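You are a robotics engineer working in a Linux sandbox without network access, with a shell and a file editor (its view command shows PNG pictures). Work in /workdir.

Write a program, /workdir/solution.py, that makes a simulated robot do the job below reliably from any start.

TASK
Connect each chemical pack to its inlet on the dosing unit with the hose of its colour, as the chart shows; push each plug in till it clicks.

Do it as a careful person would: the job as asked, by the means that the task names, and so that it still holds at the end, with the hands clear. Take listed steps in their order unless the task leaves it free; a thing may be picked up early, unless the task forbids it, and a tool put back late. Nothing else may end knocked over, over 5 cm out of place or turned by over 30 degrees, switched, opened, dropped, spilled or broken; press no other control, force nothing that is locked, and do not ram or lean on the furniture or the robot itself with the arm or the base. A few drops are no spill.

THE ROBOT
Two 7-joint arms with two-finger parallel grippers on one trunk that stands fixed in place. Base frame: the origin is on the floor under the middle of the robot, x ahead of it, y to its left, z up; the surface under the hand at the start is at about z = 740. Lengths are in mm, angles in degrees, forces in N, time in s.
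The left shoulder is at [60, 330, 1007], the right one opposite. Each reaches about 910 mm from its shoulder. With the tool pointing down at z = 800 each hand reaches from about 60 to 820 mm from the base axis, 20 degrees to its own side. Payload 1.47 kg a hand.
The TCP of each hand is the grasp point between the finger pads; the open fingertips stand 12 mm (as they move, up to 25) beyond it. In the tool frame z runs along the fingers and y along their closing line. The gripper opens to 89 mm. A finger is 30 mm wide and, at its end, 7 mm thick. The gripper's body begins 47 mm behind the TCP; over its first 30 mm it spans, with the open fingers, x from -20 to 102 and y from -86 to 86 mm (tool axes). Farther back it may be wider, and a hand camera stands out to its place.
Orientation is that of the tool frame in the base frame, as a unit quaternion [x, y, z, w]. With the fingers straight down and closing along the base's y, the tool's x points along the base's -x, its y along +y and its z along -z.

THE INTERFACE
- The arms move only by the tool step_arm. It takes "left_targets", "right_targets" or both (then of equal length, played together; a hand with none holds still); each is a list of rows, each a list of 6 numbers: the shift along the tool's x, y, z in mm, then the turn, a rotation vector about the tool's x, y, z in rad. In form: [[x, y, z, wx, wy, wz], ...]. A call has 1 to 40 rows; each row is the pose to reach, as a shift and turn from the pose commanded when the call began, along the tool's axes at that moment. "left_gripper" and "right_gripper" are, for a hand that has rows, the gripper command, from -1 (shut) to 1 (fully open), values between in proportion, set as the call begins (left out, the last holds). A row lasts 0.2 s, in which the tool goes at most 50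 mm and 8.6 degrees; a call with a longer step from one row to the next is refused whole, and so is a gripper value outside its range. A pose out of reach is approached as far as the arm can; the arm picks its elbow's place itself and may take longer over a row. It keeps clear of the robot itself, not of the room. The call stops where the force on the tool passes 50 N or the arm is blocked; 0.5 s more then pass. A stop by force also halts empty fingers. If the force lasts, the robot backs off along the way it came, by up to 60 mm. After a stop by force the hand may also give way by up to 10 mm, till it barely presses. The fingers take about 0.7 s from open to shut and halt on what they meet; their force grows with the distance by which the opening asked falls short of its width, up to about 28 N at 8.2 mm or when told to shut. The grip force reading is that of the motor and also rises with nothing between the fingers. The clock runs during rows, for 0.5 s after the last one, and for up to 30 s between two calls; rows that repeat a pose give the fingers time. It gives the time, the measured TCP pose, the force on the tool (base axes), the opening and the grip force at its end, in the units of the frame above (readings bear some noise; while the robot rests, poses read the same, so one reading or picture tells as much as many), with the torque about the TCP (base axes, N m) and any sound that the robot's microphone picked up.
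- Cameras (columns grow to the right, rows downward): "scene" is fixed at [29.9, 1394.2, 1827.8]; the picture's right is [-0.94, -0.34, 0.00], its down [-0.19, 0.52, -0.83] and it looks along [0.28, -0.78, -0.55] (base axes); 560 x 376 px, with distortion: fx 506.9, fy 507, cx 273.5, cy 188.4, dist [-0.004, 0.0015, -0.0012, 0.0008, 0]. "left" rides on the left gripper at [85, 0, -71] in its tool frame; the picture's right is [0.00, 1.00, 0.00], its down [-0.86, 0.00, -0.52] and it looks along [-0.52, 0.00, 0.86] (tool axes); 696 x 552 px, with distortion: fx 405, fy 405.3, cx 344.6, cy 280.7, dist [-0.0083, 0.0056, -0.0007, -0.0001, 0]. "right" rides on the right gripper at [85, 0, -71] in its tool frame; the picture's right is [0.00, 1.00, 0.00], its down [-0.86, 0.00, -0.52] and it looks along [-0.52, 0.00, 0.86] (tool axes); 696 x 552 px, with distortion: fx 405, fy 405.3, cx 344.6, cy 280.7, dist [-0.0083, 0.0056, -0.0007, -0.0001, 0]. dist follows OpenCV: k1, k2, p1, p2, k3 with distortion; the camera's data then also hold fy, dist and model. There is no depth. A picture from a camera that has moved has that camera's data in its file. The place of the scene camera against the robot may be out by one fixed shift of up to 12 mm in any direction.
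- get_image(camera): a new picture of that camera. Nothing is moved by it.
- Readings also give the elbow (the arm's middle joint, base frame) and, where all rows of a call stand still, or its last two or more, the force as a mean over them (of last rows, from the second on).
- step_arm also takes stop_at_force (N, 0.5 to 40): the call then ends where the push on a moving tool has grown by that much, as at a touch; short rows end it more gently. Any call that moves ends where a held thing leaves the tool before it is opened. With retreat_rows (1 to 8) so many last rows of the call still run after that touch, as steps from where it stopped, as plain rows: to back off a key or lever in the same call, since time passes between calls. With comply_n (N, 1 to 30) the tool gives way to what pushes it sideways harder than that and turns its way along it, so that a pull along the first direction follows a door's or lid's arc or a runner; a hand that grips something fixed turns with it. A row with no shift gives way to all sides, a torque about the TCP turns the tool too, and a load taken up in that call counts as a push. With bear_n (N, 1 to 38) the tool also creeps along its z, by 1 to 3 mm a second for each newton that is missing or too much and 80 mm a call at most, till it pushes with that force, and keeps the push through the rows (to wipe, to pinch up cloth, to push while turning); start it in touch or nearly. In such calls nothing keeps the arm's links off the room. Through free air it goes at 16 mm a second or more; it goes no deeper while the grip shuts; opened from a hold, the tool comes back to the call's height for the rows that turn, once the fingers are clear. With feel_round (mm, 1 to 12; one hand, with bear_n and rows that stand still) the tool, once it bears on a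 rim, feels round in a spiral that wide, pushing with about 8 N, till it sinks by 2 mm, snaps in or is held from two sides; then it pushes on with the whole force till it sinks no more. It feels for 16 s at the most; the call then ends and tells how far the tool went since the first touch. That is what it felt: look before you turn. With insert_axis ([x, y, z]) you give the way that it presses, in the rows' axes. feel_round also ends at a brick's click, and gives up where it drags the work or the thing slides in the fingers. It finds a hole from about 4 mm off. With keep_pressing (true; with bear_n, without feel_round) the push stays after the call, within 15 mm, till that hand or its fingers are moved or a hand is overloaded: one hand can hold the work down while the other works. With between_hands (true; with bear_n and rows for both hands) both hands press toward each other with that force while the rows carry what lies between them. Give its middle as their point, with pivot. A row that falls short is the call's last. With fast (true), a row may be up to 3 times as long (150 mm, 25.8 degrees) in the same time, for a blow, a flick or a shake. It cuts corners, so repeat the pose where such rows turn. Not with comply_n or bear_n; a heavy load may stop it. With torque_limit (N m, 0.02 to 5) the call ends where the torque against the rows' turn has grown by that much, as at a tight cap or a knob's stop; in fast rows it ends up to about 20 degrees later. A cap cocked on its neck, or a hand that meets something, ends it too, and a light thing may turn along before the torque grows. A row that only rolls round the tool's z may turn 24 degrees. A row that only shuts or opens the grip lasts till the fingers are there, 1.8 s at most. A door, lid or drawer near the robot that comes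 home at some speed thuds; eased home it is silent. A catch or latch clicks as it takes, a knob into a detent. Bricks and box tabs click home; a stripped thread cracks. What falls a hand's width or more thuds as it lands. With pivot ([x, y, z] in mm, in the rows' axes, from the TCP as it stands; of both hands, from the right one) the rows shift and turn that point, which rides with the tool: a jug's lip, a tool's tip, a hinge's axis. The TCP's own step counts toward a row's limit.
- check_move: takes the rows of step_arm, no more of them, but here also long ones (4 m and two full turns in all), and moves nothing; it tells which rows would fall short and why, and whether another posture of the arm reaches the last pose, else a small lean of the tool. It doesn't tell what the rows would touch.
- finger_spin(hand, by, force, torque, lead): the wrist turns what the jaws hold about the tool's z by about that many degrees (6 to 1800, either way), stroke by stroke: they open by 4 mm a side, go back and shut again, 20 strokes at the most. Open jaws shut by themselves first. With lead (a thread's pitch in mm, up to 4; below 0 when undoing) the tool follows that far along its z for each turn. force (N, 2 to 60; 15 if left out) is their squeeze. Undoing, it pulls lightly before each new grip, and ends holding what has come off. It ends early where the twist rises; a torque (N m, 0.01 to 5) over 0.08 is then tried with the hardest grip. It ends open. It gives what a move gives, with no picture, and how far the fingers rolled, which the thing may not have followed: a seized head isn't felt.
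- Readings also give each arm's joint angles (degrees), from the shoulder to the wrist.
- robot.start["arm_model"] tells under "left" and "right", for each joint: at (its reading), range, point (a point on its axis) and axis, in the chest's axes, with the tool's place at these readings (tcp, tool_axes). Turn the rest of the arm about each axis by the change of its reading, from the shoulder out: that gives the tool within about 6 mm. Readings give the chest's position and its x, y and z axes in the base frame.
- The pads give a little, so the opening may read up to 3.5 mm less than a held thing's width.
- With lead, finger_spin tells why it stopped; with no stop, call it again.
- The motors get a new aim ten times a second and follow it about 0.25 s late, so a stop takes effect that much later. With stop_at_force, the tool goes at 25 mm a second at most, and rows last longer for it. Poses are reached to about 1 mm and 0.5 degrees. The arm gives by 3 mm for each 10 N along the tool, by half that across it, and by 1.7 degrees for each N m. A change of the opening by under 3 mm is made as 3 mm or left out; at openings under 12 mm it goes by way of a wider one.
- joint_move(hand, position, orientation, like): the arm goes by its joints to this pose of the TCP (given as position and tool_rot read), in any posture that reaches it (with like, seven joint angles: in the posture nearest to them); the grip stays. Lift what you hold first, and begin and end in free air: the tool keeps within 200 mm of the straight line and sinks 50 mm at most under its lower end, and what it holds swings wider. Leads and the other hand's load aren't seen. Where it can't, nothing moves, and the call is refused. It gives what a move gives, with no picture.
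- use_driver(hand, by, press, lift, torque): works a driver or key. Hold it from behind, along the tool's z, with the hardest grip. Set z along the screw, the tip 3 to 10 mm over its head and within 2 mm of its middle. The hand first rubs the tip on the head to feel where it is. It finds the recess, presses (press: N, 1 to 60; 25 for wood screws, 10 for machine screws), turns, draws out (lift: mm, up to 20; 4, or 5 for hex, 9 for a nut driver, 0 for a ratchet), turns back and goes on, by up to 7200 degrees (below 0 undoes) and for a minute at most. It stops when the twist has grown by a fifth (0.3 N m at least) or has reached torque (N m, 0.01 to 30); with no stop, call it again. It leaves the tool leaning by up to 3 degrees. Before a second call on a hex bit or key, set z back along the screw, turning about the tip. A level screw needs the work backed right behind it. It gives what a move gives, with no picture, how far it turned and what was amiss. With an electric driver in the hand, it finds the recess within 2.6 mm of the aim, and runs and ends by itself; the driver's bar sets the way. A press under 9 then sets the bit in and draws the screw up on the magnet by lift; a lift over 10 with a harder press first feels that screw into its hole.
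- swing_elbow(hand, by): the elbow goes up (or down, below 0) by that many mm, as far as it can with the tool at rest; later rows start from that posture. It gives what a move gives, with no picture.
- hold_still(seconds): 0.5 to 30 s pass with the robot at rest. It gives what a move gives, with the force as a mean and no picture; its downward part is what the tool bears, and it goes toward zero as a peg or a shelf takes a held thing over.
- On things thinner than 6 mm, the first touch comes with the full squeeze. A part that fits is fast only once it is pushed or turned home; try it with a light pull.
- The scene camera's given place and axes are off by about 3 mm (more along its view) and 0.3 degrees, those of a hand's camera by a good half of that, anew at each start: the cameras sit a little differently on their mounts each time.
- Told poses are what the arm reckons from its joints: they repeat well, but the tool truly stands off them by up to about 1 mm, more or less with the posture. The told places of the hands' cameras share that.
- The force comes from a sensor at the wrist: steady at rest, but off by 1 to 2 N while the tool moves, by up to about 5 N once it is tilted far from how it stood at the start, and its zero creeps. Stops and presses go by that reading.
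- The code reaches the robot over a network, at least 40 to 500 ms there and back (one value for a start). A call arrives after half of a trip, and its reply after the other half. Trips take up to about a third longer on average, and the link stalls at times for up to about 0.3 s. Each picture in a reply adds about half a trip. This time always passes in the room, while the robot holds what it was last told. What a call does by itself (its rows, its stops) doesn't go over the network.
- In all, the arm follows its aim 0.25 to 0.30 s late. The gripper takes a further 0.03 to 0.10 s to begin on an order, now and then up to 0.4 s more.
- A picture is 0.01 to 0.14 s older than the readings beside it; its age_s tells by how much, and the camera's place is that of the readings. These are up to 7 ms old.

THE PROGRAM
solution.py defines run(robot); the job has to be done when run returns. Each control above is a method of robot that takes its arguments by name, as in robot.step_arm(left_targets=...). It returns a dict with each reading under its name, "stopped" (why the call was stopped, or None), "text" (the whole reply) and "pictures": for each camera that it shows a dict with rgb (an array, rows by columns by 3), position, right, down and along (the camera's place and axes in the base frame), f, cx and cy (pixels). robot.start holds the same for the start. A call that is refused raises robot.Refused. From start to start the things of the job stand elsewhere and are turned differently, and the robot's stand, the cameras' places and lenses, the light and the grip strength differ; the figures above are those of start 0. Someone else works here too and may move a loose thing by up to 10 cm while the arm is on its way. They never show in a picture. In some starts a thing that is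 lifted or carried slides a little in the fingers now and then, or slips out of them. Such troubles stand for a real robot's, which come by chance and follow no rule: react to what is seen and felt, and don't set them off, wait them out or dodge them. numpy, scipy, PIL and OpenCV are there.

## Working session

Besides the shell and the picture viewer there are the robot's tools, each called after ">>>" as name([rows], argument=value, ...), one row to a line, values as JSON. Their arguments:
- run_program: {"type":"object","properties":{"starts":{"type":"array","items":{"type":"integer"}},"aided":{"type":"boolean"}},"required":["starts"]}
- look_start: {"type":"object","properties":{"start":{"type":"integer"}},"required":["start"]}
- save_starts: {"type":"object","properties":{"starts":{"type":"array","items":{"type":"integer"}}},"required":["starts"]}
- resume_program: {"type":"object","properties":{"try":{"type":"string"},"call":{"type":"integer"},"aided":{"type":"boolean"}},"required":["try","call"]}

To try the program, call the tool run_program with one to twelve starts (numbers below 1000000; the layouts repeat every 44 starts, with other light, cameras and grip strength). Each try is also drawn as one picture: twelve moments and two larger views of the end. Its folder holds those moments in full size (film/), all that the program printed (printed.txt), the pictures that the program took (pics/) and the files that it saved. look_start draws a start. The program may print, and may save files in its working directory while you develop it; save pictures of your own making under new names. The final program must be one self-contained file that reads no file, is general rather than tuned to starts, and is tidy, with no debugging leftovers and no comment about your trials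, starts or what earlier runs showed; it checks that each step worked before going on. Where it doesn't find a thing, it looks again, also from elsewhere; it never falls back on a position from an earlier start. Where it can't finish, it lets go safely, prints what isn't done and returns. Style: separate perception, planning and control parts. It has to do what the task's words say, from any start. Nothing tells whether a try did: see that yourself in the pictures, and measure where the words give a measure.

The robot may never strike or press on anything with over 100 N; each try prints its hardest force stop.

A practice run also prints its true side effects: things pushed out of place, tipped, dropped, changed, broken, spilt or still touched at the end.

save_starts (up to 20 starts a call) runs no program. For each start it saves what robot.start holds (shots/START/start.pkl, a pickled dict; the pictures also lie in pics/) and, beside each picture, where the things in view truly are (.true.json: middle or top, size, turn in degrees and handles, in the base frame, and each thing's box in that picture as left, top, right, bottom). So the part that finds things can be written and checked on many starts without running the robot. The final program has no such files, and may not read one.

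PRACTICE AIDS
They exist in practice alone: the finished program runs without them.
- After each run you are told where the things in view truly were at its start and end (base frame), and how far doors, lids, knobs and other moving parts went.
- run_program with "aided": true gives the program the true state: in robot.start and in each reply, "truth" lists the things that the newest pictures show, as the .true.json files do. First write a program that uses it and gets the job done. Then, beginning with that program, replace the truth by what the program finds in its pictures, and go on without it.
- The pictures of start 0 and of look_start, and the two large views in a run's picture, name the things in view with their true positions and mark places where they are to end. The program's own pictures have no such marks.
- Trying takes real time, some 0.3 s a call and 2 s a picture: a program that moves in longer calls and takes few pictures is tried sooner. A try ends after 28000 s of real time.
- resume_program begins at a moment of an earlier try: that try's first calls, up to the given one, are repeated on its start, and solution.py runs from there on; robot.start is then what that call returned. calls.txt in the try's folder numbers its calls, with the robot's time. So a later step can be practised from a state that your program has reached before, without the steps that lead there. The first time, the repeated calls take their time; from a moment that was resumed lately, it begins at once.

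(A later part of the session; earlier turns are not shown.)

```bash
cd /workdir; cat src/d_control.py dev/debug.py; cat build.sh; cat dev/lib.py dev/show.sh
```

```text
# ======================================================================================
# Control
# ======================================================================================

class Arms:
    """Moves, readings and pictures; aims are the poses that the hands were last told to take."""

    def __init__(self, robot):
        self.robot = robot
        self.now = dict(robot.start)
        self.aims = {hand: self.pose(hand) for hand in HANDS}
        self.asked = {hand: self.opening(hand) for hand in HANDS}
        self.camera_errors = dict.fromkeys(HANDS)
        self.clicks = 0

    def call(self, control, **arguments):
        try:
            reply = getattr(self.robot, control)(**arguments)
        except self.robot.Refused as refusal:
            raise Trouble(f"{control} was refused: {refusal}") from None
        self.clicks += any(word in str(reply.get("heard")) for word in ("snap", "click"))
        self.now.update(reply)
        return reply

    def pose(self, hand):
        return Pose(np.array(self.now[hand + "_position"], float), Rotation.from_quat(self.now[hand + "_tool_rot"]).as_matrix())

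    def force(self, hand):
        return np.array(self.now[hand + "_wrist_force"], float)

    def opening(self, hand):
        return float(self.now[hand + "_opening"])

    def joints(self, hand):
        return np.array(self.now[hand + "_joint angles"], float)

    def holds(self, hand, width):
        """Whether the fingers are shut on something of about this width."""
        return self.asked[hand] == 0.0 and width - 3.2 < self.opening(hand) < width + 1.8

    def picture(self, hand):
        return self.call("get_image", camera=hand)["pictures"][hand]

    def look(self, hand):
        return Shot(self.picture(hand), self.camera_errors[hand])

    def rows(self, paths, step):
        """The waypoints of the hands, filled in to rows that are short enough."""
        rows = [{hand: self.aims[hand] for hand in paths}]
        for k in range(max(map(len, paths.values()))):
            starts, goals = rows[-1], {hand: path[min(k, len(path) - 1)] for hand, path in paths.items()}
            count = max(int(np.ceil((np.array([starts[hand].gap(goals[hand]) for hand in paths]) / [step, 8.0]).max())), 1)
            rows += [{hand: starts[hand].towards(goals[hand], n / count) for hand in paths} for n in range(1, count + 1)]
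        return rows

    def play(self, paths, openings=None, step=45.0, **options):
        """Lead the hands through their waypoints together; False if a force, a block or a slip stopped them."""
        rows, openings = self.rows(paths, step), openings or {}
        self.asked.update(openings)
        for first in range(0, len(rows) - 1, 20):
            some = rows[first or 1:first + 21]
            arguments = {f"{hand}_gripper": 2.0 * opening / FULL_OPENING - 1.0 for hand, opening in openings.items()}
            for hand in paths:
                if self.aims[hand].gap(rows[first][hand])[0] > 6.0:
                    raise Trouble(f"the {hand} arm fell short")
                steps = [self.aims[hand].inverse() @ row[hand] for row in some]
                arguments[hand + "_targets"] = [[*map(float, s.p), *map(float, Rotation.from_matrix(s.R).as_rotvec())] for s in steps]
            stopped = self.call("step_arm", **arguments, **options)["stopped"]
            for hand in paths:
                distance, angle = some[-1][hand].gap(self.pose(hand))
                arrived = not stopped and distance < 1.6 and angle < 1.2
                self.aims[hand] = some[-1][hand].towards(self.pose(hand), 0.35 if arrived else 1.0)
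            if stopped:
                return False
        return True

    def travel(self, paths, openings=None, **options):
        """Play a move through free air and see that it arrived."""
        if not self.play(paths, openings, **options):
            raise Trouble("a move through the air was stopped")
        for hand, path in paths.items():
            distance, angle = self.pose(hand).gap(path[-1])
            if distance > 6.0 or angle > 3.0:
                raise Trouble(f"the {hand} arm fell short")

    def nudge(self, hand, by, **options):
        """Shift the aim of a hand that may be pressing on something."""
        return self.play({hand: [self.aims[hand].shifted(by)] * 2}, **options)

    def grip(self, hand, opening):
        self.play({hand: [self.aims[hand]] * 3}, {hand: opening})

    def repose(self, hand, goal, like):
        """Go to a pose by the joints, into the posture nearest to the given one."""
        self.call("joint_move", hand=hand, position=[float(v) for v in goal.p], like=[float(v) for v in like],
                  orientation=[float(v) for v in Rotation.from_matrix(goal.R).as_quat()])
        self.aims[hand] = self.pose(hand)

    def descend(self, hand, goal):
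        """Go to a pose among things, gently at the end; return how far short of it a touch stopped the hand."""
        start = self.aims[hand]
        near = goal.towards(start, min(8.0 / max(start.gap(goal)[0], 1e-6), 1.0))
        if self.play({hand: [near]}, step=5.0, stop_at_force=4.0) and self.play({hand: [goal]}, step=1.4, stop_at_force=3.0):
            return 0.0
        return self.pose(hand).gap(goal)[0]

    def feel_round(self, hand, axis):
        """Feel round with the tip of a held plug till it sinks into the hole."""
        self.play({hand: [self.aims[hand]] * 2}, bear_n=9.0, feel_round=5.0,
                  insert_axis=[float(v) for v in axis @ self.pose(hand).R])

    def push(self, hand, goal, axis, tip, free, most):
        """Push along an axis in small steps, till it clicks, the tool is level with the goal or the push is too hard.

        The tool gives way sideways and is kept to the goal's axes by turning it about the tip;
        free is the force reading out of touch. Returns whether it clicked.
        """
        clicks = self.clicks
        for _ in range(20):
            tool, aim, load = self.pose(hand), self.aims[hand], self.force(hand) - free
            push = -load @ axis
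            if self.clicks > clicks or push > most or (goal.p - tool.p) @ axis < 0.0:
                break
            step = 2.2 * axis + np.clip(0.12 * (load + push * axis), -0.8, 0.8) + (0.3 * UP if push > 4.0 else 0.0)
            axes = aim.R @ tool.R.T @ tool.towards(goal, 0.6).R
            if not self.play({hand: [Pose(aim.apply(tip) + step - axes @ tip, axes)] * 2}):
                break
        return self.clicks > clicks

    def unload(self, hand, free):
        for _ in range(4):
            load = self.force(hand) - free
            if np.linalg.norm(load) < 3.5:
                return
            self.nudge(hand, 0.3 * load)


# ---- development hooks (not in the final program)
import pickle as _pk, time as _time, traceback as _tb, os as _os
MOST_STEPS = 16
_LOG = open("log.txt", "w"); _T0 = _time.time(); _STATE = {"n": 0}
def _fmt(v):
    if isinstance(v, Pose): return "P(%s|%s)" % (" ".join("%.1f" % x for x in v.p), " ".join("%.1f" % x for x in (tool_angles(v.R) if v.R[2, 2] < 0 else Rotation.from_matrix(v.R).as_euler("ZYX", degrees=True))))
    if isinstance(v, Plug): return "Plug(%s %s q%.2f)" % (v.colour, _fmt(v.pose), v.quality)
    if isinstance(v, Grasp): return "Grasp(%s %s %s %s c%.1f b%.0f)" % (v.kind, v.end.socket.colour, v.hand, _fmt(v.tool), v.cost, v.beyond)
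    if isinstance(v, Hold): return "Hold(%s %s %s)" % (v.hand, _fmt(v.socket), _fmt(v.held))
    if isinstance(v, End): return "%s" % v.socket.colour[0]
    if isinstance(v, Socket): return "%s-%s@%s:%s" % (v.colour, v.kind, _fmt(v.pose.p), v.state)
    if isinstance(v, Scene): return "Scene(%s)" % " ".join("%s:%.0f,%.0f/%.0f" % (p.colour[0], p.pose.p[0], p.pose.p[1], heading(p.pose.R[:, 0])) for p in v.plugs)
    if isinstance(v, np.ndarray): return "[" + " ".join("%.1f" % x for x in v.ravel()[:8]) + "]"
    if isinstance(v, float): return "%.2f" % v
    if isinstance(v, (list, tuple)): return "(" + ", ".join(_fmt(x) for x in v[:9]) + ")"
    if isinstance(v, dict): return "{" + ", ".join("%s:%s" % (k, _fmt(x)) for k, x in v.items()) + "}"
    if isinstance(v, (Job, Arms, Shot, Station, Planner)): return ""
    return str(v)
def _log(*a):
    _LOG.write("#%d %s\n" % (_STATE["n"], " ".join(_fmt(x) for x in a))); _LOG.flush()
def _wrap(owner, name, args=True, result=True):
    f = owner[name] if isinstance(owner, dict) else getattr(owner, name)
    def g(*a, **k):
        if args: _log(">", name, [x for x in a if not isinstance(x, (Job, Arms, Scene, Shot, Station, Planner))])
        r = f(*a, **k)
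        if result: _log("<", name, r)
        return r
    if isinstance(owner, dict): owner[name] = g
    else: setattr(owner, name, g)
for _n in ("look_over", "inspect_plug", "inspect_hose", "check_socket", "find_packs"): _wrap(Job, _n, args=False)
for _n in ("next_grasps", "hoses_in_order"): _wrap(Planner, _n, args=False)
for _n in ("connect", "press_again", "check_all", "unwind", "enter", "press_home", "withdraw", "bring_back", "make_safe"): _wrap(Job, _n, result=False)
_wrap(Arms, "descend", args=False); _wrap(Arms, "feel_round", result=False)
for _n in ("read_chart", "camera_error"): _wrap(globals(), _n, args=False)
_push = Job.push
def _push2(self, hold, depth, most):
    r = _push(self, hold, depth, most); _log("< push", hold.socket.state, "depth", self.depth(hold), "F", self.arms.force(hold.hand) - hold.free); return r
Job.push = _push2
_fit = fit_plug
def fit_plug(shots, colour, guess, spread, **k):
    r = _fit(shots, colour, guess, spread, **k)
    if spread is not ROUGHLY_FLAT:
        _log("fit", {ON_THE_TABLE: "table", IN_THE_SOCKET: "socket"}.get(spread), [s.tag for s in shots], r, "delta", guess.inverse() @ r.pose)
    return r
_hp = held_plug
def held_plug(shot, colour, guess):
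    r = _hp(shot, colour, guess); _log("held", shot.tag, colour, None if r is None else guess.inverse() @ r); return r
_fs = find_socket
def find_socket(shot, face, radius, search):
    r = _fs(shot, face, radius, search)
    if search > 8: _log("hole", shot.tag, None if r is None else r - face.p)
    return r
_init = Shot.__init__
def _shot_init(self, picture, error=None):
    _init(self, picture, error); self.tag = picture.get("tag", -1)
Shot.__init__ = _shot_init
_tinit = Trouble.__init__
def _trouble(self, *a):
    _tinit(self, *a); _log("TROUBLE", *a)
Trouble.__init__ = _trouble
Moved.__init__ = lambda self: _log("MOVED")
_call = Arms.call
def _traced(self, control, **a):
    r = _call(self, control, **a); _STATE["n"] += 1
    if control == "get_image":
        p = r["pictures"][a["camera"]]; p["tag"] = _STATE["n"]
        cv2.imwrite("p%03d.png" % _STATE["n"], p["rgb"][..., ::-1])
    else:
        for h in HANDS:
            if h + "_targets" in a or a.get("hand") == h:
                _log("   .", h[0], len(a.get(h + "_targets", [])), self.pose(h), "F", self.force(h), "o%.1f" % self.opening(h), "J", " ".join("%.0f" % j for j in self.joints(h)), "t%.0f/%.0f" % (r["t"], _time.time() - _T0), r["stopped"] or "", r.get("heard") or "")
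        if r.get("heard") and r["heard"] != "snap": _log("HEARD", r["heard"])
    with open("replies.pkl", "ab") as f:
        _pk.dump((control, a, {k: ({c: {q: w for q, w in p.items() if q != "rgb"} for c, p in v.items()} if k == "pictures" else v) for k, v in r.items()}), f)
    return r
Arms.call = _traced
def _dump(job):
    P = lambda p: None if p is None else (p.p.tolist(), p.R.tolist())
    return dict(frame=P(job.station.frame), sockets=[(s.colour, s.kind, P(s.pose), s.state) for s in job.station.sockets],
                errors={h: P(e) for h, e in job.arms.camera_errors.items()}, postures={h: j.tolist() for h, j in job.postures.items()})
_next = Job.next_step
def _next2(self, again):
    open("states.txt", "a").write("%d %r\n" % (_STATE["n"], _dump(self)))
    return _next(self, again)
Job.next_step = _next2
_survey = Job.survey
def _survey2(self):
    d = globals().get("RESUME")
    if not d: return _survey(self)
    P = lambda p: Pose(np.array(p[0]), np.array(p[1]))
    self.station = Station(P(d["frame"]), [Socket(c, k, P(p), st) for c, k, p, st in d["sockets"]]); self.planner = Planner(self.station)
    self.arms.camera_errors = {h: P(e) for h, e in d["errors"].items()}; self.postures = {h: np.array(j) for h, j in d["postures"].items()}
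Job.survey = _survey2
_run = run
def run(robot):
    _pk.dump(robot.start, open("start.pkl", "wb"))
    try: _run(robot)
    except Exception:
        _log(_tb.format_exc()); print(_tb.format_exc()[-700:])
    _log("END"); print("calls", _STATE["n"], "real %.0f s" % (_time.time() - _T0))
#!/bin/bash
# build.sh [final]
cd /workdir; if [ "$1" = final ]; then cat src/*.py > solution.py; else cat src/*.py dev/debug.py > solution.py; fi
python3 -m py_compile solution.py && wc -l solution.py
import sys, glob, pickle, json, time
sys.path.insert(0,'/workdir/dev')
for _f in sorted(glob.glob('/workdir/src/*.py')): exec(compile(open(_f).read(),_f,'exec'))
from montage import montage
S12=[0,1,2,5,6,7,9,15,20,21,26,28]
def tool_of(r,h): return Pose(np.array(r[h+'_position'],float),Rotation.from_quat(r[h+'_tool_rot']).as_matrix())
def ld(s,n): return pickle.load(open(f'/workdir/runs/008_start{s}/{n}.pkl','rb'))
def calib(s):
    out={}
    for h in HANDS:
        ps=[ld(s,f'{n}_{h[0]}') for n in('w','n0','n1','o')]
        out[h]=camera_error([Shot(p[0]) for p in ps],tool_of(ps[0][1],h))
    return out
def draw_fit(shot,plug,half=None,out=280,show='rgb'):
    c=shot.project(plug.pose.p); size=shot.pixel_size(plug.pose.p); half=half or 34/size; k=out/(2*half)
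    M=np.array([[k,0,-k*(c[0]-half)],[0,k,-k*(c[1]-half)]])
    src=shot.rgb[...,::-1] if show=='rgb' else cv2.cvtColor((shot.colours[plug.colour]*255).astype(np.uint8),cv2.COLOR_GRAY2BGR)
    im=cv2.warpAffine(np.ascontiguousarray(src),M,(out,out),flags=cv2.INTER_CUBIC)
    if show=='rgb': im=np.clip(255*(im/255.)**0.75,0,255).astype(np.uint8)
    pts,_=plug_outline(shot,plug.pose)
    extra=[[x,y,0] for x,y in((29,3.75),(29,-3.75),(-23,3.6),(-23,-3.6))]
    for uv in shot.project(plug.pose.apply(np.vstack([pts,extra]))): cv2.circle(im,tuple(np.round((M@np.r_[uv,1])*4).astype(int).tolist()),4,(255,0,255),-1,shift=2)
    return im
class Run:
    def __init__(s,name):
        s.d='/workdir/runs/'+name; s.R=[None]
        with open(s.d+'/replies.pkl','rb') as f:
            while True:
                try: s.R.append(pickle.load(f))
                except EOFError: break
        s.start=pickle.load(open(s.d+'/start.pkl','rb'))
        s.err={}
        for h in HANDS:
            ns=[n for n in range(1,7) if s.R[n][0]=='get_image' and s.R[n][1]['camera']==h]
            s.err[h]=camera_error([Shot(s.start['pictures'][h])]+[Shot(s.pic(n)) for n in ns],tool_of(s.start,h))
    def hand(s,n): return s.R[n][1]['camera']
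    def pic(s,n):
        p=dict(s.R[n][2]['pictures'][s.hand(n)]); p['rgb']=cv2.imread(s.d+'/p%03d.png'%n)[...,::-1].copy(); return p
    def shot(s,n): return Shot(s.pic(n),s.err[s.hand(n)])
    def tool(s,n,h=None):
        h=h or s.hand(n)
        while h+'_position' not in s.R[n][2]: n-=1
        return tool_of(s.R[n][2],h)
    def lines(s,key): return [l for l in open(s.d+'/log.txt') if key in l]
NOMINAL=plugging_tool(Pose(np.zeros(3),np.eye(3))).inverse()
#!/bin/bash
# show.sh run from to
awk -v a=$2 -v b=$3 '{n=substr($1,2)+0; if(n>=a&&n<=b) print}' /workdir/runs/$1/log.txt | sed 's/stopped in row/STOP/; s/ ([a-z]* hand): the force on the tool changed by as much as was asked.*comm[^;]*//; s/ J [-0-9 ]* t/ t/' | cut -c1-${4:-150}
```

```bash
cd /workdir; cat src/b_perception.py
```

```text
# ======================================================================================
# Perception
# ======================================================================================

class Shot:
    """A picture with its camera; error is where that camera truly sits, in its told axes."""

    def __init__(self, picture, error=None):
        axes = np.column_stack([picture[key] for key in ("right", "down", "along")]).astype(float)
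        self.rgb = picture["rgb"]
        told = Pose(np.asarray(picture["position"], float), axes)
        self.camera = told @ error if error else told
        self.focal = np.array([picture["f"], picture.get("fy", picture["f"])], float)
        self.middle = np.array([picture["cx"], picture["cy"]], float)
        self.dist = np.asarray(picture.get("dist", np.zeros(5)), float)

    def _distorted(self, xy):
        k1, k2, p1, p2, k3 = self.dist
        x, y = xy[..., 0], xy[..., 1]
        r2 = x * x + y * y
        radial = 1 + r2 * (k1 + r2 * (k2 + r2 * k3))
        return np.stack([x * radial + 2 * p1 * x * y + p2 * (r2 + 2 * x * x),
                         y * radial + 2 * p2 * x * y + p1 * (r2 + 2 * y * y)], -1)

    def project(self, points):
        local = self.camera.local(points)
        xy = np.clip(local[..., :2] / np.maximum(local[..., 2:], 1e-3), -1.3, 1.3)
        return self._distorted(xy) * self.focal + self.middle

    def ray(self, pixel):
        seen = (np.asarray(pixel, float) - self.middle) / self.focal
        xy = seen
        for _ in range(3):
            xy = xy + seen - self._distorted(xy)
        return unit(self.camera.R @ np.r_[xy, 1.0])

    def pixel_size(self, point):
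        return float(self.camera.local(point)[2] / self.focal[0])

    def sample(self, image, points):
        return sample(image, self.project(points))

    @cached_property
    def balanced(self):
        rgb = cv2.GaussianBlur(self.rgb.astype(np.float32), (0, 0), 0.7)
        some = rgb[::4, ::4].reshape(-1, 3)
        top = some.max(1)
        plain = some[(top > 50) & (top < 245) & (some.min(1) > 0.6 * top)]
        if len(plain) > 100:
            rgb /= np.median(plain / plain.mean(1, keepdims=True), axis=0)
        return rgb

    @cached_property
    def whiteness(self):
        """The logarithm of the weakest channel: low on what is dark or coloured."""
        return np.log(self.balanced.min(2) + 12.0)

    @cached_property
    def colours(self):
        """For each colour, how fully each pixel shows it: 1 on it and 0 off it."""
        r, g, b = np.moveaxis(self.balanced, 2, 0)
        tint = ((r - (g + b) / 2) + 0.866j * (g - b)) / (self.balanced.max(2) + 10.0)
        fields = {}
        for name, (hue, saturation) in COLOURS.items():
            t = tint * np.exp(-1j * np.radians(hue)) / saturation
            off_hue = np.maximum(np.abs(t.imag) - 0.15 * t.real, 0.0)
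            fields[name] = np.clip(t.real - 1.6 * off_hue, 0.0, 1.0).astype(np.float32)
        return fields


def sample(image, pixels):
    """Values of an image at any pixel places; NaN outside it."""
    where = [pixels[..., 1], pixels[..., 0]]
    return ndimage.map_coordinates(image, where, order=1, cval=np.nan, output=np.float32)


def find_edges(image, pixels, normals, reach):
    """Along each normal, the offset in pixels at which the image falls most, and by how much."""
    steps = np.arange(-np.ceil(reach) - 2.0, np.ceil(reach) + 2.1, 0.5)
    profiles = sample(image, pixels[:, None] + steps[:, None] * normals[:, None])
    fall = np.nan_to_num(-ndimage.gaussian_filter1d(profiles, 1.8, axis=1, order=1, mode="nearest"))
    best = np.argmax((fall * np.exp(-0.25 * (steps / reach) ** 2))[:, 2:-2], axis=1) + 2
    before, peak, after = (fall[np.arange(len(best)), best + k] for k in (-1, 0, 1))
    between = np.clip(0.5 * (after - before) / np.maximum(2 * peak - before - after, 1e-6), -1, 1)
    return steps[best] + 0.5 * between, 6.0 * peak


def crossing(rays):
    """The point nearest to rays given as (origin, direction), and how far the worst one misses it."""
    origins, directions = (np.array(part) for part in zip(*rays))
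    across = np.eye(3) - directions[:, :, None] * directions[:, None, :]
    point = np.linalg.lstsq(across.sum(0), np.einsum("nij,nj->i", across, origins), rcond=None)[0]
    return point, float(np.linalg.norm(np.einsum("nij,nj->ni", across, point - origins), axis=1).max())


def grid(xs, ys, zs):
    """Points for all combinations of the values, without the axes that have only one."""
    return np.stack(np.meshgrid(xs, ys, zs, indexing="ij"), -1).squeeze().astype(float)


# --------------------------------------------------------------------------- the cameras

# Straight parts of the outline of a fully open finger in the tool frame: their two ends,
# and a direction that leads off the finger.
FINGER_OUTLINE = [((14.3, 47.8, 12.0), (14.3, 50.6, 12.0), (1, 0, 1)),
                  ((11.0, 44.4, 11.0), (-10.0, 44.4, 11.0), (0, -1, 0)),
                  ((-14.3, 44.4, 7.0), (-14.3, 44.4, -8.0), (0, -1, 0)),
                  ((15.0, 52.15, 9.0), (15.0, 52.15, 2.5), (0, 1, 0))]


def mount_pose(error):
    """A camera's error as a pose in its own axes, from three shifts and a roll."""
    return Pose(np.asarray(error[:3], float), turn(UP, error[3]))


def camera_error(shots, tool):
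    """How a hand's camera sits off its told place, from the outline of the open fingers; or None.

    The shots look at different backgrounds; tool is the hand's pose in the first one.
    """
    shot = shots[0]
    darkness = -np.max([s.balanced.mean(2) for s in shots], axis=0)
    points, normals = [], []
    for (start, end, off), side in itertools.product(FINGER_OUTLINE, ([1, 1, 1], [1, -1, 1])):
        line = tool.apply(np.linspace(start, end, 10) * side)
        a, b, outside = shot.project([line[0], line[-1], line[0] + tool.R @ np.multiply(off, side)])
        normal = unit([b[1] - a[1], a[0] - b[0]])
        points.append(line)
        normals.append(np.tile(normal * np.sign(normal @ (outside - a)), (len(line), 1)))
    points, normals = shot.camera.local(np.vstack(points)), np.vstack(normals)

    def pixels(error):
        return shot.project(shot.camera.apply(mount_pose(error).local(points)))

    error = np.zeros(4)
    for reach in (18.0, 6.0, 2.5):
        offsets, strength = find_edges(darkness, pixels(error), normals, reach)
        found = pixels(error) + offsets[:, None] * normals
        misses = lambda e: ((pixels(e) - found) * normals).sum(1) * (strength > 15.0)
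        error = least_squares(lambda e: np.r_[misses(e), e * [0.2, 0.2, 0.1, 3.0]], error, loss="soft_l1", f_scale=0.5).x
    fits = (strength > 15.0) & (np.abs(misses(error)) < 1.0)
    return mount_pose(error) if fits.mean() > 0.7 else None


# --------------------------------------------------------------------------- the station

def pack_disc_rays(shot):
    """Rays to the packs' sockets in a picture, by colour: each is a coloured ellipse with a dark middle."""
    rays = {}
    for colour, strength in shot.colours.items():
        outlines, _ = cv2.findContours((strength > 0.5).astype(np.uint8), cv2.RETR_EXTERNAL, cv2.CHAIN_APPROX_NONE)
        best = 0.08
        for outline in (o for o in outlines if len(o) > 30):
            middle, sizes, angle = cv2.fitEllipse(outline)
            if not 8 < min(sizes) < 200 or max(sizes) > 3.5 * min(sizes):
                continue
            to_round = turn(UP, angle)[:2, :2] / (np.array(sizes) / 2)
            misfit = np.std(np.linalg.norm((outline[:, 0] - middle) @ to_round, axis=1))
            bright = shot.balanced.max(2)
            ring = middle + 0.65 * unit([[1, 0], [0, 1], [-1, 0], [0, -1]]) @ np.linalg.inv(to_round)
            if misfit < best and sample(bright, np.array([middle]))[0] < 0.7 * sample(bright, ring).min():
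                best, rays[colour] = misfit, (shot.camera.p, shot.ray(middle))
    return rays


def locate_packs(shots):
    """The sockets of those packs that are seen from two places or more."""
    sightings = [pack_disc_rays(shot) for shot in shots]
    packs = {}
    for colour in COLOURS:
        rays = [seen[colour] for seen in sightings if colour in seen]
        for some in (c for n in range(len(rays), 1, -1) for c in itertools.combinations(rays, n)):
            point, miss = crossing(some)
            spread = min(a[1] @ b[1] for a, b in itertools.combinations(some, 2))
            if miss < 3.0 and spread < 0.99 and 25.0 < point[2] - TABLE < STATION_HEIGHT:
                packs[colour] = point
                break
    return packs


def station_frame(sockets):
    """A frame on the table under the middle of the station's front, its x leading into the sockets."""
    sockets = np.array(list(sockets))
    middle = sockets.mean(0)
    along = np.linalg.svd(sockets[:, :2] - middle[:2])[2][0]
    inward = np.array([along[1], -along[0]])
    return Pose(np.r_[middle[:2], TABLE], axis_frame(heading(inward * np.sign(inward @ middle[:2]))))


RING = np.array([[0.0, np.cos(a), np.sin(a)] for a in np.linspace(0, 2 * np.pi, 48, endpoint=False)])


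def socket_contrast(shot, face, places, radius):
    """How much each place of an upright face looks like a light-rimmed hole in a darker disc."""
    def rise(inner, outer):
        low, high = (shot.sample(shot.whiteness, face.apply(places[..., None, :] + r * RING[::2])) for r in (inner, outer))
        return np.clip(np.nan_to_num(high - low), -0.1, 0.35).mean(-1)

    return rise(radius - 1.6, radius + 1.6) + 0.5 * rise(HOLE_R - 1.5, HOLE_R + 0.4)


def find_socket(shot, face, radius, search):
    """Where a socket with a disc of this radius lies on an upright face, near that frame's origin; or None."""
    span = np.arange(-search, search + 0.1, 0.8)
    places = grid([0.0], span, span).reshape(-1, 3)
    fit = np.r_[places[np.argmax(socket_contrast(shot, face, places, radius))][1:], radius, HOLE_R]
    spokes = np.vstack([RING, RING[::2]])
    on_disc = np.arange(len(spokes)) < len(RING)

    def pixels(fit, extra=0.0):
        radii = np.where(on_disc, fit[2], fit[3]) + extra
        return shot.project(face.apply(np.r_[0.0, fit[:2]] + radii[:, None] * spokes))

    size = shot.pixel_size(face.p)
    for reach in (1.5, 0.8):
        normals = unit(pixels(fit, 1.0) - pixels(fit))
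        offsets, strength = find_edges(-shot.whiteness, pixels(fit), normals, reach / size)
        found, clear = pixels(fit) + offsets[:, None] * normals, strength > np.where(on_disc, 0.12, 0.06)
        misses = lambda f: size * ((pixels(f) - found) * normals).sum(1)
        fit = least_squares(lambda f: np.r_[misses(f) * clear, f[2:] - [radius, HOLE_R]], fit, loss="cauchy", f_scale=0.2).x
    good = clear & (np.abs(misses(fit)) < 0.2 + 0.5 * size)
    if good[on_disc].mean() + 0.5 * good[~on_disc].mean() < 0.62 or abs(fit[2] - radius) > 1.2:
        return None
    return face.apply(np.r_[0.0, fit[:2]])


def locate_inlets(shots, station, packs):
    """The inlets between the packs, at the height of the packs' sockets; right to left."""
    places = station.local(list(packs.values()))
    ys = np.arange(places[places[:, 1] < 0, 1].max() + PACK_HALF_WIDTH,
                   places[places[:, 1] > 0, 1].min() - PACK_HALF_WIDTH, 1.0)
    tried = grid([0.0], ys, places[:, 2].mean() + np.arange(-8.0, 8.1, 1.0))
    contrast = np.max([socket_contrast(shot, station, tried, INLET_DISC_R) for shot in shots], axis=0)
    inlets = []
    for _ in COLOURS:
        best = np.unravel_index(np.argmax(contrast), contrast.shape)
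        contrast[np.abs(ys - ys[best[0]]) < 2.5 * INLET_DISC_R] = -1.0
        found = locate_socket(shots, Pose(station.apply(tried[best]), station.R), INLET_DISC_R)
        if found is not None:
            inlets.append(found)
    return sorted(inlets, key=lambda point: station.local(point)[1])


def locate_socket(shots, guess, radius):
    """A socket's middle from all pictures that show its disc; on the guessed face if only one does."""
    seen = [(shot.camera.p, find_socket(shot, guess, radius, 6.0)) for shot in shots]
    seen = [(eye, point) for eye, point in seen if point is not None]
    if not seen:
        return None
    rays = [(eye, unit(point - eye)) for eye, point in seen]
    if min(a[1] @ b[1] for a in rays for b in rays) > 0.98:
        return np.mean([point for _, point in seen], axis=0)
    return crossing(rays)[0]


def upright_view(shot, image, face, ys, zs):
    """An upright face as one would read it: rows run down and columns to the right."""
    return shot.sample(image, face.apply(grid([0.0], ys[::-1], zs[::-1]))).T


def glyph(patch):
    """The one dark sign that lies wholly inside a patch, scaled to a standard height; or None."""
    if patch.size == 0 or np.isnan(patch).any():
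        return None
    paper, ink = np.percentile(patch, [80, 3])
    dark = np.clip((paper - patch) / max(paper - ink, 1e-3), 0, 1).astype(np.float32)
    _, _, boxes, _ = cv2.connectedComponentsWithStats((dark > 0.5).astype(np.uint8))
    inside = [(area, x, y, w, h) for x, y, w, h, area in boxes[1:]
              if x > 0 and y > 0 and x + w < patch.shape[1] and y + h < patch.shape[0] and h > 0.3 * patch.shape[0]]
    if not inside or paper - ink < 0.25:
        return None
    _, x, y, w, h = max(inside)
    side = max(w, h)
    square = np.zeros((h, side), np.float32)
    square[:, (side - w) // 2:(side - w) // 2 + w] = dark[y:y + h, x:x + w]
    sign = cv2.GaussianBlur(cv2.resize(square, (32, 32), interpolation=cv2.INTER_AREA), (0, 0), 1.2).ravel()
    return unit(sign - sign.mean())


def inlet_number(shots, inlet):
    """The look of the number over an inlet."""
    for shot in sorted(shots, key=lambda s: abs(inlet.local(s.camera.p)[1])):
        ys, zs = np.arange(-16.0, 16.0, 0.25), np.arange(INLET_DISC_R + 0.5, INLET_DISC_R + 32.0, 0.25)
        sign = glyph(upright_view(shot, shot.whiteness, inlet, ys, zs))
        if sign is not None:
            return sign
    return None


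def chart_numbers(shot, station):
    """For each colour, the look of the number that follows its bar on the chart."""
    face = station @ Pose(np.array([CHART_BEHIND, 0.0, 0.0]), np.eye(3))
    ys, zs = np.arange(-200.0, 200.0, 0.4), np.arange(STATION_HEIGHT, 460.0, 0.4)
    paper = upright_view(shot, shot.whiteness, face, ys, zs)
    signs = {}
    for colour, strength in shot.colours.items():
        mask = (upright_view(shot, strength, face, ys, zs) > 0.5).astype(np.uint8)
        _, _, boxes, _ = cv2.connectedComponentsWithStats(mask)
        for x, y, w, h, area in boxes[1:]:
            if area > 0.85 * w * h and 4 * h < w < 10 * h and h > 10:
                sign = glyph(paper[max(y - h, 0):y + 2 * h, x + w + h // 2:x + w + 5 * h])
                if sign is not None:
                    signs[colour] = sign
    return signs


def read_chart(chart, numbers):
    """Which inlet each colour goes to, as an index into numbers; None unless the match is clear."""
    if len(chart) < len(COLOURS) or len(numbers) < len(COLOURS) or any(n is None for n in numbers):
        return None
    likeness = np.array(list(chart.values())) @ np.array(numbers).T
    rows, columns = linear_sum_assignment(-likeness)
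    if likeness[rows, columns].min() < 0.6 or (likeness.argmax(1) == columns).sum() < len(COLOURS) - 1:
        return None
    return dict(zip(chart, columns))


# --------------------------------------------------------------------------- the plugs

OCTAGON = RING[3::6] / np.cos(np.pi / 8)
BARREL = np.vstack([OCTAGON * r + [x, 0.0, 0.0] for x, r in (
    (BARREL_HALF, BARREL_R), (TAPER - BARREL_HALF, BARREL_R), (-BARREL_HALF, TAPER_R))])

# How far a plug may be from a guess: along, across and up in mm; roll, pitch and yaw in degrees.
ROUGHLY_FLAT = (6.0, 6.0, 0.3, 1.0, 1.0, 10.0)
ON_THE_TABLE = (6.0, 6.0, 3.0, 6.0, 5.0, 10.0)
IN_THE_SOCKET = (6.0, 1.0, 0.3, 10.0, 1.0, 2.0)


@dataclass
class Plug:
    """The pose has its origin in the middle of the barrel and its x towards the tip."""
    colour: str
    pose: Pose
    quality: float


def plug_outline(shot, pose):
    """Points of a plug where its colour ends in a picture, and the outward normals there."""
    pixels, size = shot.project(pose.apply(BARREL)), shot.pixel_size(pose.p)
    hull = cv2.convexHull(pixels.astype(np.float32), returnPoints=False).ravel()
    points, normals = [], []
    for i, j in zip(hull, np.roll(hull, -1)):
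        side = pixels[j] - pixels[i]
        count = int(round(np.linalg.norm(side) * size / 1.5))
        if count:
            normal = unit([side[1], -side[0]])
            points.extend(BARREL[i] + np.outer((np.arange(count) + 0.5) / count, BARREL[j] - BARREL[i]))
            normals.extend([normal * np.sign(normal @ (pixels[i] - pixels.mean(0)))] * count)
    eye = unit(pose.local(shot.camera.p))
    if eye[0] < -0.3:
        foot = np.array([-BARREL_HALF, 0.0, 0.0])
        arc = foot + COLLAR_R * RING[::2][RING[::2] @ unit(eye * [0, 1, 1]) > 0.45]
        points.extend(arc)
        normals.extend(unit(shot.project(pose.apply(foot)) - shot.project(pose.apply(arc))))
    return np.array(points).reshape(-1, 3), np.array(normals).reshape(-1, 2)


def fit_plug(shots, colour, guess, spread, reaches=(4.0, 2.5, 1.5, 1.0)):
    """Fit the barrel's outline to pictures; the quality is the share of it that is borne out.

    The seventh unknown is by how many pixels the colour fades out short of the true edge.
    """
    shots = [shot for shot in shots if shot.pixel_size(guess.p) > 0.1]
    change, quality = np.zeros(7), 0.0

    def posed(change):
        return guess @ Pose(change[:3], axis_frame(change[5], change[4], change[3]))

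    for reach in reaches if shots else ():
        pose, edges = posed(change), []
        for shot in shots:
            points, normals = plug_outline(shot, pose)
            if len(points):
                pixels, size = shot.project(pose.apply(points)), shot.pixel_size(pose.p)
                offsets, strength = find_edges(shot.colours[colour], pixels, normals, max(reach / size, 1.5))
                edges.append((shot, points, normals, pixels + offsets[:, None] * normals, strength > 0.2, size))
        if not edges:
            break
        clear = np.concatenate([edge[4] for edge in edges])

        def misses(change):
            pose = posed(change)
            return np.concatenate([(((shot.project(pose.apply(points)) - found) * normals).sum(1) - change[6]) * size
                                   for shot, points, normals, found, _, size in edges])

        def costs(change):
            m = misses(change) * clear / (0.3 * reach)
            return np.r_[0.6 * reach * np.sign(m) * np.sqrt(np.log1p(m * m)), change[:6] / spread, change[6] - 0.4]

        change = least_squares(costs, change, max_nfev=12).x
        slack = 0.5 + 0.6 * max(edge[5] for edge in edges)
        quality = float(np.mean(clear & (np.abs(misses(change)) < slack)))
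    return Plug(colour, posed(change), quality)


def lying_plug(shots, plug):
    """A plug on the table from two near views: flat on it, unless they clearly show that it rests on something."""
    free = fit_plug(shots, plug.colour, plug.pose, ON_THE_TABLE)
    along = free.pose.R[:, 0]
    if abs(pitch_of(along)) > 4.0 or free.pose.p[2] > TABLE + BARREL_R + 2.0:
        return free
    flat = Pose(np.r_[free.pose.p[:2], TABLE + BARREL_R], axis_frame(heading(along)))
    return fit_plug(shots, plug.colour, flat, ROUGHLY_FLAT, reaches=(1.5, 1.0))


# Seen from behind, the colour along the top of a plug ends at the barrel's front, begins at the
# collar's foot and ends at the hose.
RIDGE = np.array([[BARREL_HALF, 0.0, BARREL_R - 0.4], [-BARREL_HALF, 0.0, COLLAR_R], [-BARREL_HALF - COLLAR, 0.0, HOSE_R - 1.0]])
RIDGE_STEPS = np.array([-1.0, 1.0, -1.0])


def held_plug(shot, colour, guess):
    """The pose of a plug between the pads, where it can only have slid and pitched; or None."""
    upward = np.cross([0.0, 1.0, 0.0], unit(guess.local(shot.camera.p) * [1, 0, 1]))
    upward *= np.sign(upward[2])
    shifts, pitches = np.arange(-10.0, 10.1, 0.2), np.arange(-20.0, 20.1, 0.5)
    points = np.array([RIDGE @ axis_frame(0.0, pitch).T for pitch in pitches]) + shifts[:, None, None, None] * upward

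    def strength(offset):
        return np.mean([shot.sample(shot.colours[colour], guess.apply(points + offset * upward + [0.0, y, 0.0]))
                        for y in (-1.5, -0.5, 0.5, 1.5)], axis=0)

    steps = RIDGE_STEPS * np.nan_to_num(sum(strength(d) - strength(-d) for d in (0.25, 0.7))) / 2
    scores = steps.sum(-1) + steps.min(-1) - 0.002 * shifts[:, None] ** 2 - 0.0005 * pitches ** 2
    i, j = np.unravel_index(np.argmax(scores), scores.shape)
    if steps[i, j].min() < 0.05 or steps[i, j].sum() < 0.6:
        return None
    return guess.slid(shifts[i] * upward).turned(0.0, pitches[j])


# Places round a plug, in its own frame, that show its colour (weight above 0) or do not.
PLUG_PATTERN = np.array(
    [(x, y, 1 / 28) for x in np.linspace(-10, 12, 7) for y in (-7.0, -2.5, 2.5, 7.0)]
    + [(x, y, -1 / 24) for x in np.linspace(-12, 12, 6) for y in (-13.0, 13.0)]
    + [(x, y, -1 / 12) for x in (-19.5, 19.5) for y in (-7.0, 0.0, 7.0)]
    + [(x, y, -np.sign(x) / 40) for x in (-31.0, -27.0, 27.0, 31.0) for y in (-1.5, 1.5)])


def find_plugs(shot, frame, xs, ys, colours=COLOURS):
    """The plugs that lie within a stretch of a frame on the table; xs and ys are 1 mm apart."""
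    pixels = shot.project(frame.apply(grid(xs, ys, [BARREL_R])))
    maps = {name: np.nan_to_num(sample(strength, pixels)) for name, strength in shot.colours.items()}
    covered = np.max(list(maps.values()), axis=0) > 0.5
    disc = cv2.getStructuringElement(cv2.MORPH_ELLIPSE, (17, 17)).astype(np.float32)
    yaws = np.arange(0.0, 360.0, 7.5)
    patterns = np.array([PLUG_PATTERN[:, :2] @ turn(UP, yaw)[:2, :2].T for yaw in yaws])
    nudges = grid(np.arange(-8.0, 8.1, 2.0), np.arange(-8.0, 8.1, 2.0), [0.0]).reshape(-1, 3)[:, :2]
    plugs = []
    for colour in colours:
        own = np.clip(2.0 * maps[colour] - 0.5, 0.0, 1.0)
        maybe = np.where(covered, np.maximum(own, 0.5), own).astype(np.float32)
        thick, surely = (cv2.filter2D(m, -1, disc / disc.sum()) for m in (maybe, own))
        thick = cv2.GaussianBlur(thick, (0, 0), 2.0)
        for peak in np.argwhere((thick == ndimage.maximum_filter(thick, 21)) & (thick > 0.62) & (surely > 0.45)):
            cells = peak + nudges[:, None, None] + patterns
            scores = np.nan_to_num(sample(maybe, cells[..., ::-1]), nan=0.3) @ PLUG_PATTERN[:, 2]
            n, k = np.unravel_index(np.argmax(scores), scores.shape)
            if scores[n, k] > 0.45:
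                place = np.r_[peak + nudges[n] + [xs[0], ys[0]], BARREL_R]
                plugs.append(fit_plug([shot], colour, frame @ Pose(place, axis_frame(yaws[k])), ROUGHLY_FLAT))
    return [plug for plug in plugs if plug.quality > 0.45]


def distinct(plugs):
    """One plug for each that was seen more than once, the best seen first."""
    kept = []
    for plug in sorted(plugs, key=lambda p: -p.quality):
        if all(k.colour != plug.colour or np.linalg.norm(k.pose.p - plug.pose.p) > 25.0 for k in kept):
            kept.append(plug)
    return kept


def shows(shots, points, colours=COLOURS):
    """Whether each point has one of the colours in every picture that takes it in."""
    pixels = [shot.project(points) for shot in shots]
    present = np.zeros(np.shape(points)[:-1], bool)
    for colour in colours:
        values = np.array([sample(shot.colours[colour], uv) for shot, uv in zip(shots, pixels)])
        present |= (values > 0.45).any(0) & ~(values <= 0.45).any(0)
    return present


def hose_stretches(shot, frame, xs, ys, colour):
    """Poses along the straight, single stretches of a hose on the table, with x along the hose."""
    strength = np.nan_to_num(shot.sample(shot.colours[colour], frame.apply(grid(xs, ys, [HOSE_R]))))
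    smooth = cv2.GaussianBlur(strength, (0, 0), 2.5)
    gx, gy = np.gradient(smooth)
    xx, xy, yy = (cv2.GaussianBlur(a * b, (0, 0), 7.0) for a, b in ((gx, gx), (gx, gy), (gy, gy)))
    straight = np.hypot(xx - yy, 2 * xy) > 0.85 * (xx + yy)
    thin = cv2.blur(strength, (19, 19)) < 0.52
    stretches = []
    for i, j in np.argwhere((smooth > 0.5) & (smooth >= ndimage.maximum_filter(smooth, 3) - 0.03) & straight & thin):
        place = frame.apply([xs[i], ys[j], HOSE_R])
        if all(np.linalg.norm(place - other.p) > 10.0 for other in stretches):
            across = 0.5 * np.degrees(np.arctan2(2 * xy[i, j], xx[i, j] - yy[i, j]))
            stretches.append(Pose(place, frame.R @ axis_frame(across + 90.0)))
    return stretches


def table_span(frame, middle, half_depth=400.0, half_width=400.0):
    """A stretch of the table round a point, as the frame and the xs and ys in it."""
    x, y, _ = frame.local(middle)
    xs = np.arange(max(x - half_depth, -TABLE_DEPTH - 60.0), min(x + half_depth, 0.0))
    return frame, xs, np.arange(y - half_width, y + half_width)


def hoses_on_top(shots, frame, left, right):
    """The colours that hide a hose anywhere between its left and right plug."""
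    xs, ys = np.arange(-TABLE_DEPTH, 0.0), np.arange(frame.local(right.pose.p)[1], frame.local(left.pose.p)[1])
    if len(ys) < 100:
        return set()
    own = shows(shots, frame.apply(grid(xs, ys, [2 * HOSE_R])), [left.colour])
    bare = own.sum(0) >= 4
    if not bare.any():
        return set()
    course = np.interp(ys, ys[bare], (xs @ own)[bare] / own.sum(0)[bare])
    gaps = frame.apply(np.c_[course, ys, np.full(len(ys), 2 * HOSE_R)])[~bare]
    return {other for other in COLOURS if other != left.colour and shows(shots, gaps, [other]).sum() >= 3}


@dataclass
class Scene:
    """The loose plugs, and the pictures of the table in which they were found."""
    plugs: list
    shots: list
```

```bash
cd /workdir; sed -i 's/^MOST_STEPS = 16/MOST_STEPS = 20/' dev/debug.py; ./build.sh
```

```text
1797 solution.py
```

>>> run_program(starts=[0,2,6,9])

```text
start 0: the program ran to its end; ended at 791 s after 456 calls; force stops 0; side effects: none; picture: runs/010_start0/film.png
truly, at the start (base frame, mm): red hose middle [497.0, -98.0, 745.0]; red hose plug middle [570.0, 178.0, 749.0], turned -115.0 degrees; red hose plug middle [514.0, -385.0, 749.0], turned -175.0 degrees; blue hose middle [412.0, -32.0, 744.0]; blue hose plug middle [376.0, 259.0, 749.0], turned 178.0 degrees; blue hose plug middle [450.0, -322.0, 749.0], turned 23.0 degrees; green hose middle [562.0, -14.0, 744.0]; green hose plug middle [537.0, 277.0, 749.0], turned 174.0 degrees; green hose plug middle [563.0, -306.0, 749.0], turned 40.0 degrees; yellow hose middle [520.0, 131.0, 745.0]; yellow hose plug middle [488.0, 422.0, 749.0], turned 122.0 degrees; yellow hose plug middle [584.0, -153.0, 749.0], turned -75.0 degrees
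truly, at the end (base frame, mm): red hose middle [457.0, 99.0, 760.0]; red hose plug middle [600.0, 215.0, 790.0], turned -15.0 degrees; red hose plug middle [599.0, -20.0, 789.0], turned 179.0 degrees; blue hose middle [540.0, -104.0, 789.0]; blue hose plug middle [598.0, -79.0, 790.0], turned 84.0 degrees; blue hose plug middle [600.0, -304.0, 790.0], turned 92.0 degrees; green hose middle [466.0, -48.0, 763.0]; green hose plug middle [599.0, 100.0, 790.0], turned 7.0 degrees; green hose plug middle [600.0, -195.0, 790.0], turned -153.0 degrees; yellow hose middle [462.0, 178.0, 766.0]; yellow hose plug middle [600.0, 325.0, 789.0], turned 1.0 degrees; yellow hose plug middle [599.0, 40.0, 790.0], turned -148.0 degrees; detergent pack middle [686.0, 215.0, 825.0], turned -90.0 degrees; sanitiser pack middle [686.0, -195.0, 825.0], turned -90.0 degrees; descaler pack middle [686.0, 325.0, 825.0], turned -90.0 degrees; rinse aid pack middle [686.0, -305.0, 825.0], turned -90.0 degrees
Not done: the yellow hose at its pack
calls 456 real 1070 s

start 2: the program ran to its end; ended at 956 s after 558 calls; force stops 0; side effects: none; picture: runs/010_start2/film.png
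truly, at the start (base frame, mm): red hose middle [382.0, 16.0, 744.0]; red hose plug middle [385.0, 309.0, 749.0], turned 94.0 degrees; red hose plug middle [379.0, -277.0, 749.0], turned 21.0 degrees; blue hose middle [312.0, 24.0, 744.0]; blue hose plug middle [305.0, 317.0, 749.0], turned 172.0 degrees; blue hose plug middle [321.0, -269.0, 749.0], turned 18.0 degrees; green hose middle [496.0, 84.0, 744.0]; green hose plug middle [523.0, 375.0, 749.0], turned 165.0 degrees; green hose plug middle [471.0, -208.0, 749.0], turned 6.0 degrees; yellow hose middle [468.0, 192.0, 744.0]; yellow hose plug middle [506.0, 483.0, 749.0], turned 163.0 degrees; yellow hose plug middle [429.0, -98.0, 749.0], turned 20.0 degrees; sanitiser pack middle [635.0, -145.0, 825.0], turned -90.0 degrees; rinse aid pack middle [635.0, -255.0, 825.0], turned -90.0 degrees
truly, at the end (base frame, mm): red hose middle [407.0, 149.0, 760.0]; red hose plug middle [549.0, 265.0, 790.0], turned -17.0 degrees; red hose plug middle [549.0, 30.0, 790.0], turned -169.0 degrees; blue hose middle [476.0, -59.0, 787.0]; blue hose plug middle [548.0, -29.0, 790.0], turned -62.0 degrees; blue hose plug middle [550.0, -254.0, 790.0], turned 93.0 degrees; green hose middle [417.0, 5.0, 764.0]; green hose plug middle [549.0, 150.0, 790.0], turned -27.0 degrees; green hose plug middle [550.0, -145.0, 790.0], turned -159.0 degrees; yellow hose middle [413.0, 230.0, 770.0]; yellow hose plug middle [550.0, 375.0, 790.0], turned 91.0 degrees; yellow hose plug middle [549.0, 90.0, 790.0], turned 89.0 degrees; sanitiser pack middle [636.0, -145.0, 825.0], turned -90.0 degrees; rinse aid pack middle [636.0, -255.0, 825.0], turned -90.0 degrees; descaler pack middle [636.0, 375.0, 825.0], turned -90.0 degrees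; detergent pack middle [636.0, 265.0, 825.0], turned -90.0 degrees
Trying anew: the fingers came down on something
Trying anew: the yellow plug is hemmed in
Not done: the blue hose at its pack
calls 558 real 1299 s

start 6: the program ran to its end; ended at 815 s after 403 calls; force stops 0; side effects: none; picture: runs/010_start6/film.png
truly, at the start (base frame, mm): red hose middle [355.0, -43.0, 744.0]; red hose plug middle [329.0, 249.0, 749.0], turned 132.0 degrees; red hose plug middle [380.0, -335.0, 749.0], turned 26.0 degrees; blue hose middle [283.0, 58.0, 744.0]; blue hose plug middle [298.0, 351.0, 749.0], turned 168.0 degrees; blue hose plug middle [270.0, -235.0, 749.0], turned 13.0 degrees; green hose middle [443.0, 3.0, 746.0]; green hose plug middle [449.0, 293.0, 749.0], turned 8.0 degrees; green hose plug middle [395.0, -286.0, 749.0], turned 172.0 degrees; yellow hose middle [443.0, 94.0, 744.0]; yellow hose plug middle [403.0, 384.0, 749.0], turned 81.0 degrees; yellow hose plug middle [488.0, -195.0, 749.0], turned 161.0 degrees; detergent pack middle [585.0, 265.0, 825.0], turned -90.0 degrees; descaler pack middle [585.0, 375.0, 825.0], turned -90.0 degrees; sanitiser pack middle [585.0, -145.0, 825.0], turned -90.0 degrees
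truly, at the end (base frame, mm): red hose middle [362.0, -58.0, 744.0]; red hose plug middle [329.0, 233.0, 749.0], turned 92.0 degrees; red hose plug middle [362.0, -350.0, 749.0], turned 46.0 degrees; blue hose middle [357.0, -137.0, 767.0]; blue hose plug middle [499.0, -30.0, 790.0], turned -71.0 degrees; blue hose plug middle [500.0, -255.0, 790.0], turned 156.0 degrees; green hose middle [393.0, -48.0, 744.0]; green hose plug middle [370.0, 244.0, 749.0], turned 163.0 degrees; green hose plug middle [427.0, -338.0, 749.0], turned 71.0 degrees; yellow hose middle [380.0, 122.0, 746.0]; yellow hose plug middle [405.0, 413.0, 749.0], turned 170.0 degrees; yellow hose plug middle [333.0, -167.0, 749.0], turned -37.0 degrees; detergent pack middle [585.0, 265.0, 825.0], turned -90.0 degrees; sanitiser pack middle [585.0, -145.0, 825.0], turned -90.0 degrees; descaler pack middle [585.0, 375.0, 825.0], turned -90.0 degrees; rinse aid pack middle [586.0, -255.0, 825.0], turned -90.0 degrees
Trying anew: the fingers came down on something
Not done: the red hose at its pack, the yellow hose at its pack, the green hose at its pack, the red hose at its inlet, the yellow hose at its inlet, the green hose at its inlet
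calls 403 real 960 s

start 9: the program ran to its end; ended at 854 s after 477 calls; force stops 0; side effects: none; picture: runs/010_start9/film.png
truly, at the start (base frame, mm): red hose middle [469.0, -44.0, 744.0]; red hose plug middle [494.0, 248.0, 749.0], turned 90.0 degrees; red hose plug middle [445.0, -336.0, 749.0], turned 17.0 degrees; blue hose middle [348.0, 194.0, 744.0]; blue hose plug middle [369.0, 486.0, 749.0], turned 166.0 degrees; blue hose plug middle [328.0, -98.0, 749.0], turned 12.0 degrees; green hose middle [512.0, 135.0, 744.0]; green hose plug middle [509.0, 428.0, 749.0], turned 171.0 degrees; green hose plug middle [517.0, -158.0, 749.0], turned 12.0 degrees; yellow hose middle [380.0, 61.0, 744.0]; yellow hose plug middle [421.0, 351.0, 749.0], turned 162.0 degrees; yellow hose plug middle [339.0, -229.0, 749.0], turned 26.0 degrees; sanitiser pack middle [635.0, -145.0, 825.0], turned -90.0 degrees
truly, at the end (base frame, mm): red hose middle [406.0, 153.0, 764.0]; red hose plug middle [550.0, 265.0, 790.0], turned -43.0 degrees; red hose plug middle [549.0, 30.0, 790.0], turned -157.0 degrees; blue hose middle [407.0, -141.0, 764.0]; blue hose plug middle [549.0, -30.0, 790.0], turned -104.0 degrees; blue hose plug middle [550.0, -254.0, 790.0], turned -17.0 degrees; green hose middle [415.0, 4.0, 763.0]; green hose plug middle [549.0, 150.0, 790.0], turned 43.0 degrees; green hose plug middle [550.0, -145.0, 790.0], turned -177.0 degrees; yellow hose middle [412.0, 228.0, 762.0]; yellow hose plug middle [550.0, 375.0, 790.0], turned -128.0 degrees; yellow hose plug middle [549.0, 90.0, 790.0], turned -156.0 degrees; sanitiser pack middle [636.0, -145.0, 825.0], turned -90.0 degrees; detergent pack middle [636.0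, 265.0, 825.0], turned -90.0 degrees; rinse aid pack middle [636.0, -255.0, 825.0], turned -90.0 degrees; descaler pack middle [636.0, 375.0, 825.0], turned -90.0 degrees
Not done: the red hose at its pack
calls 477 real 1094 s
```

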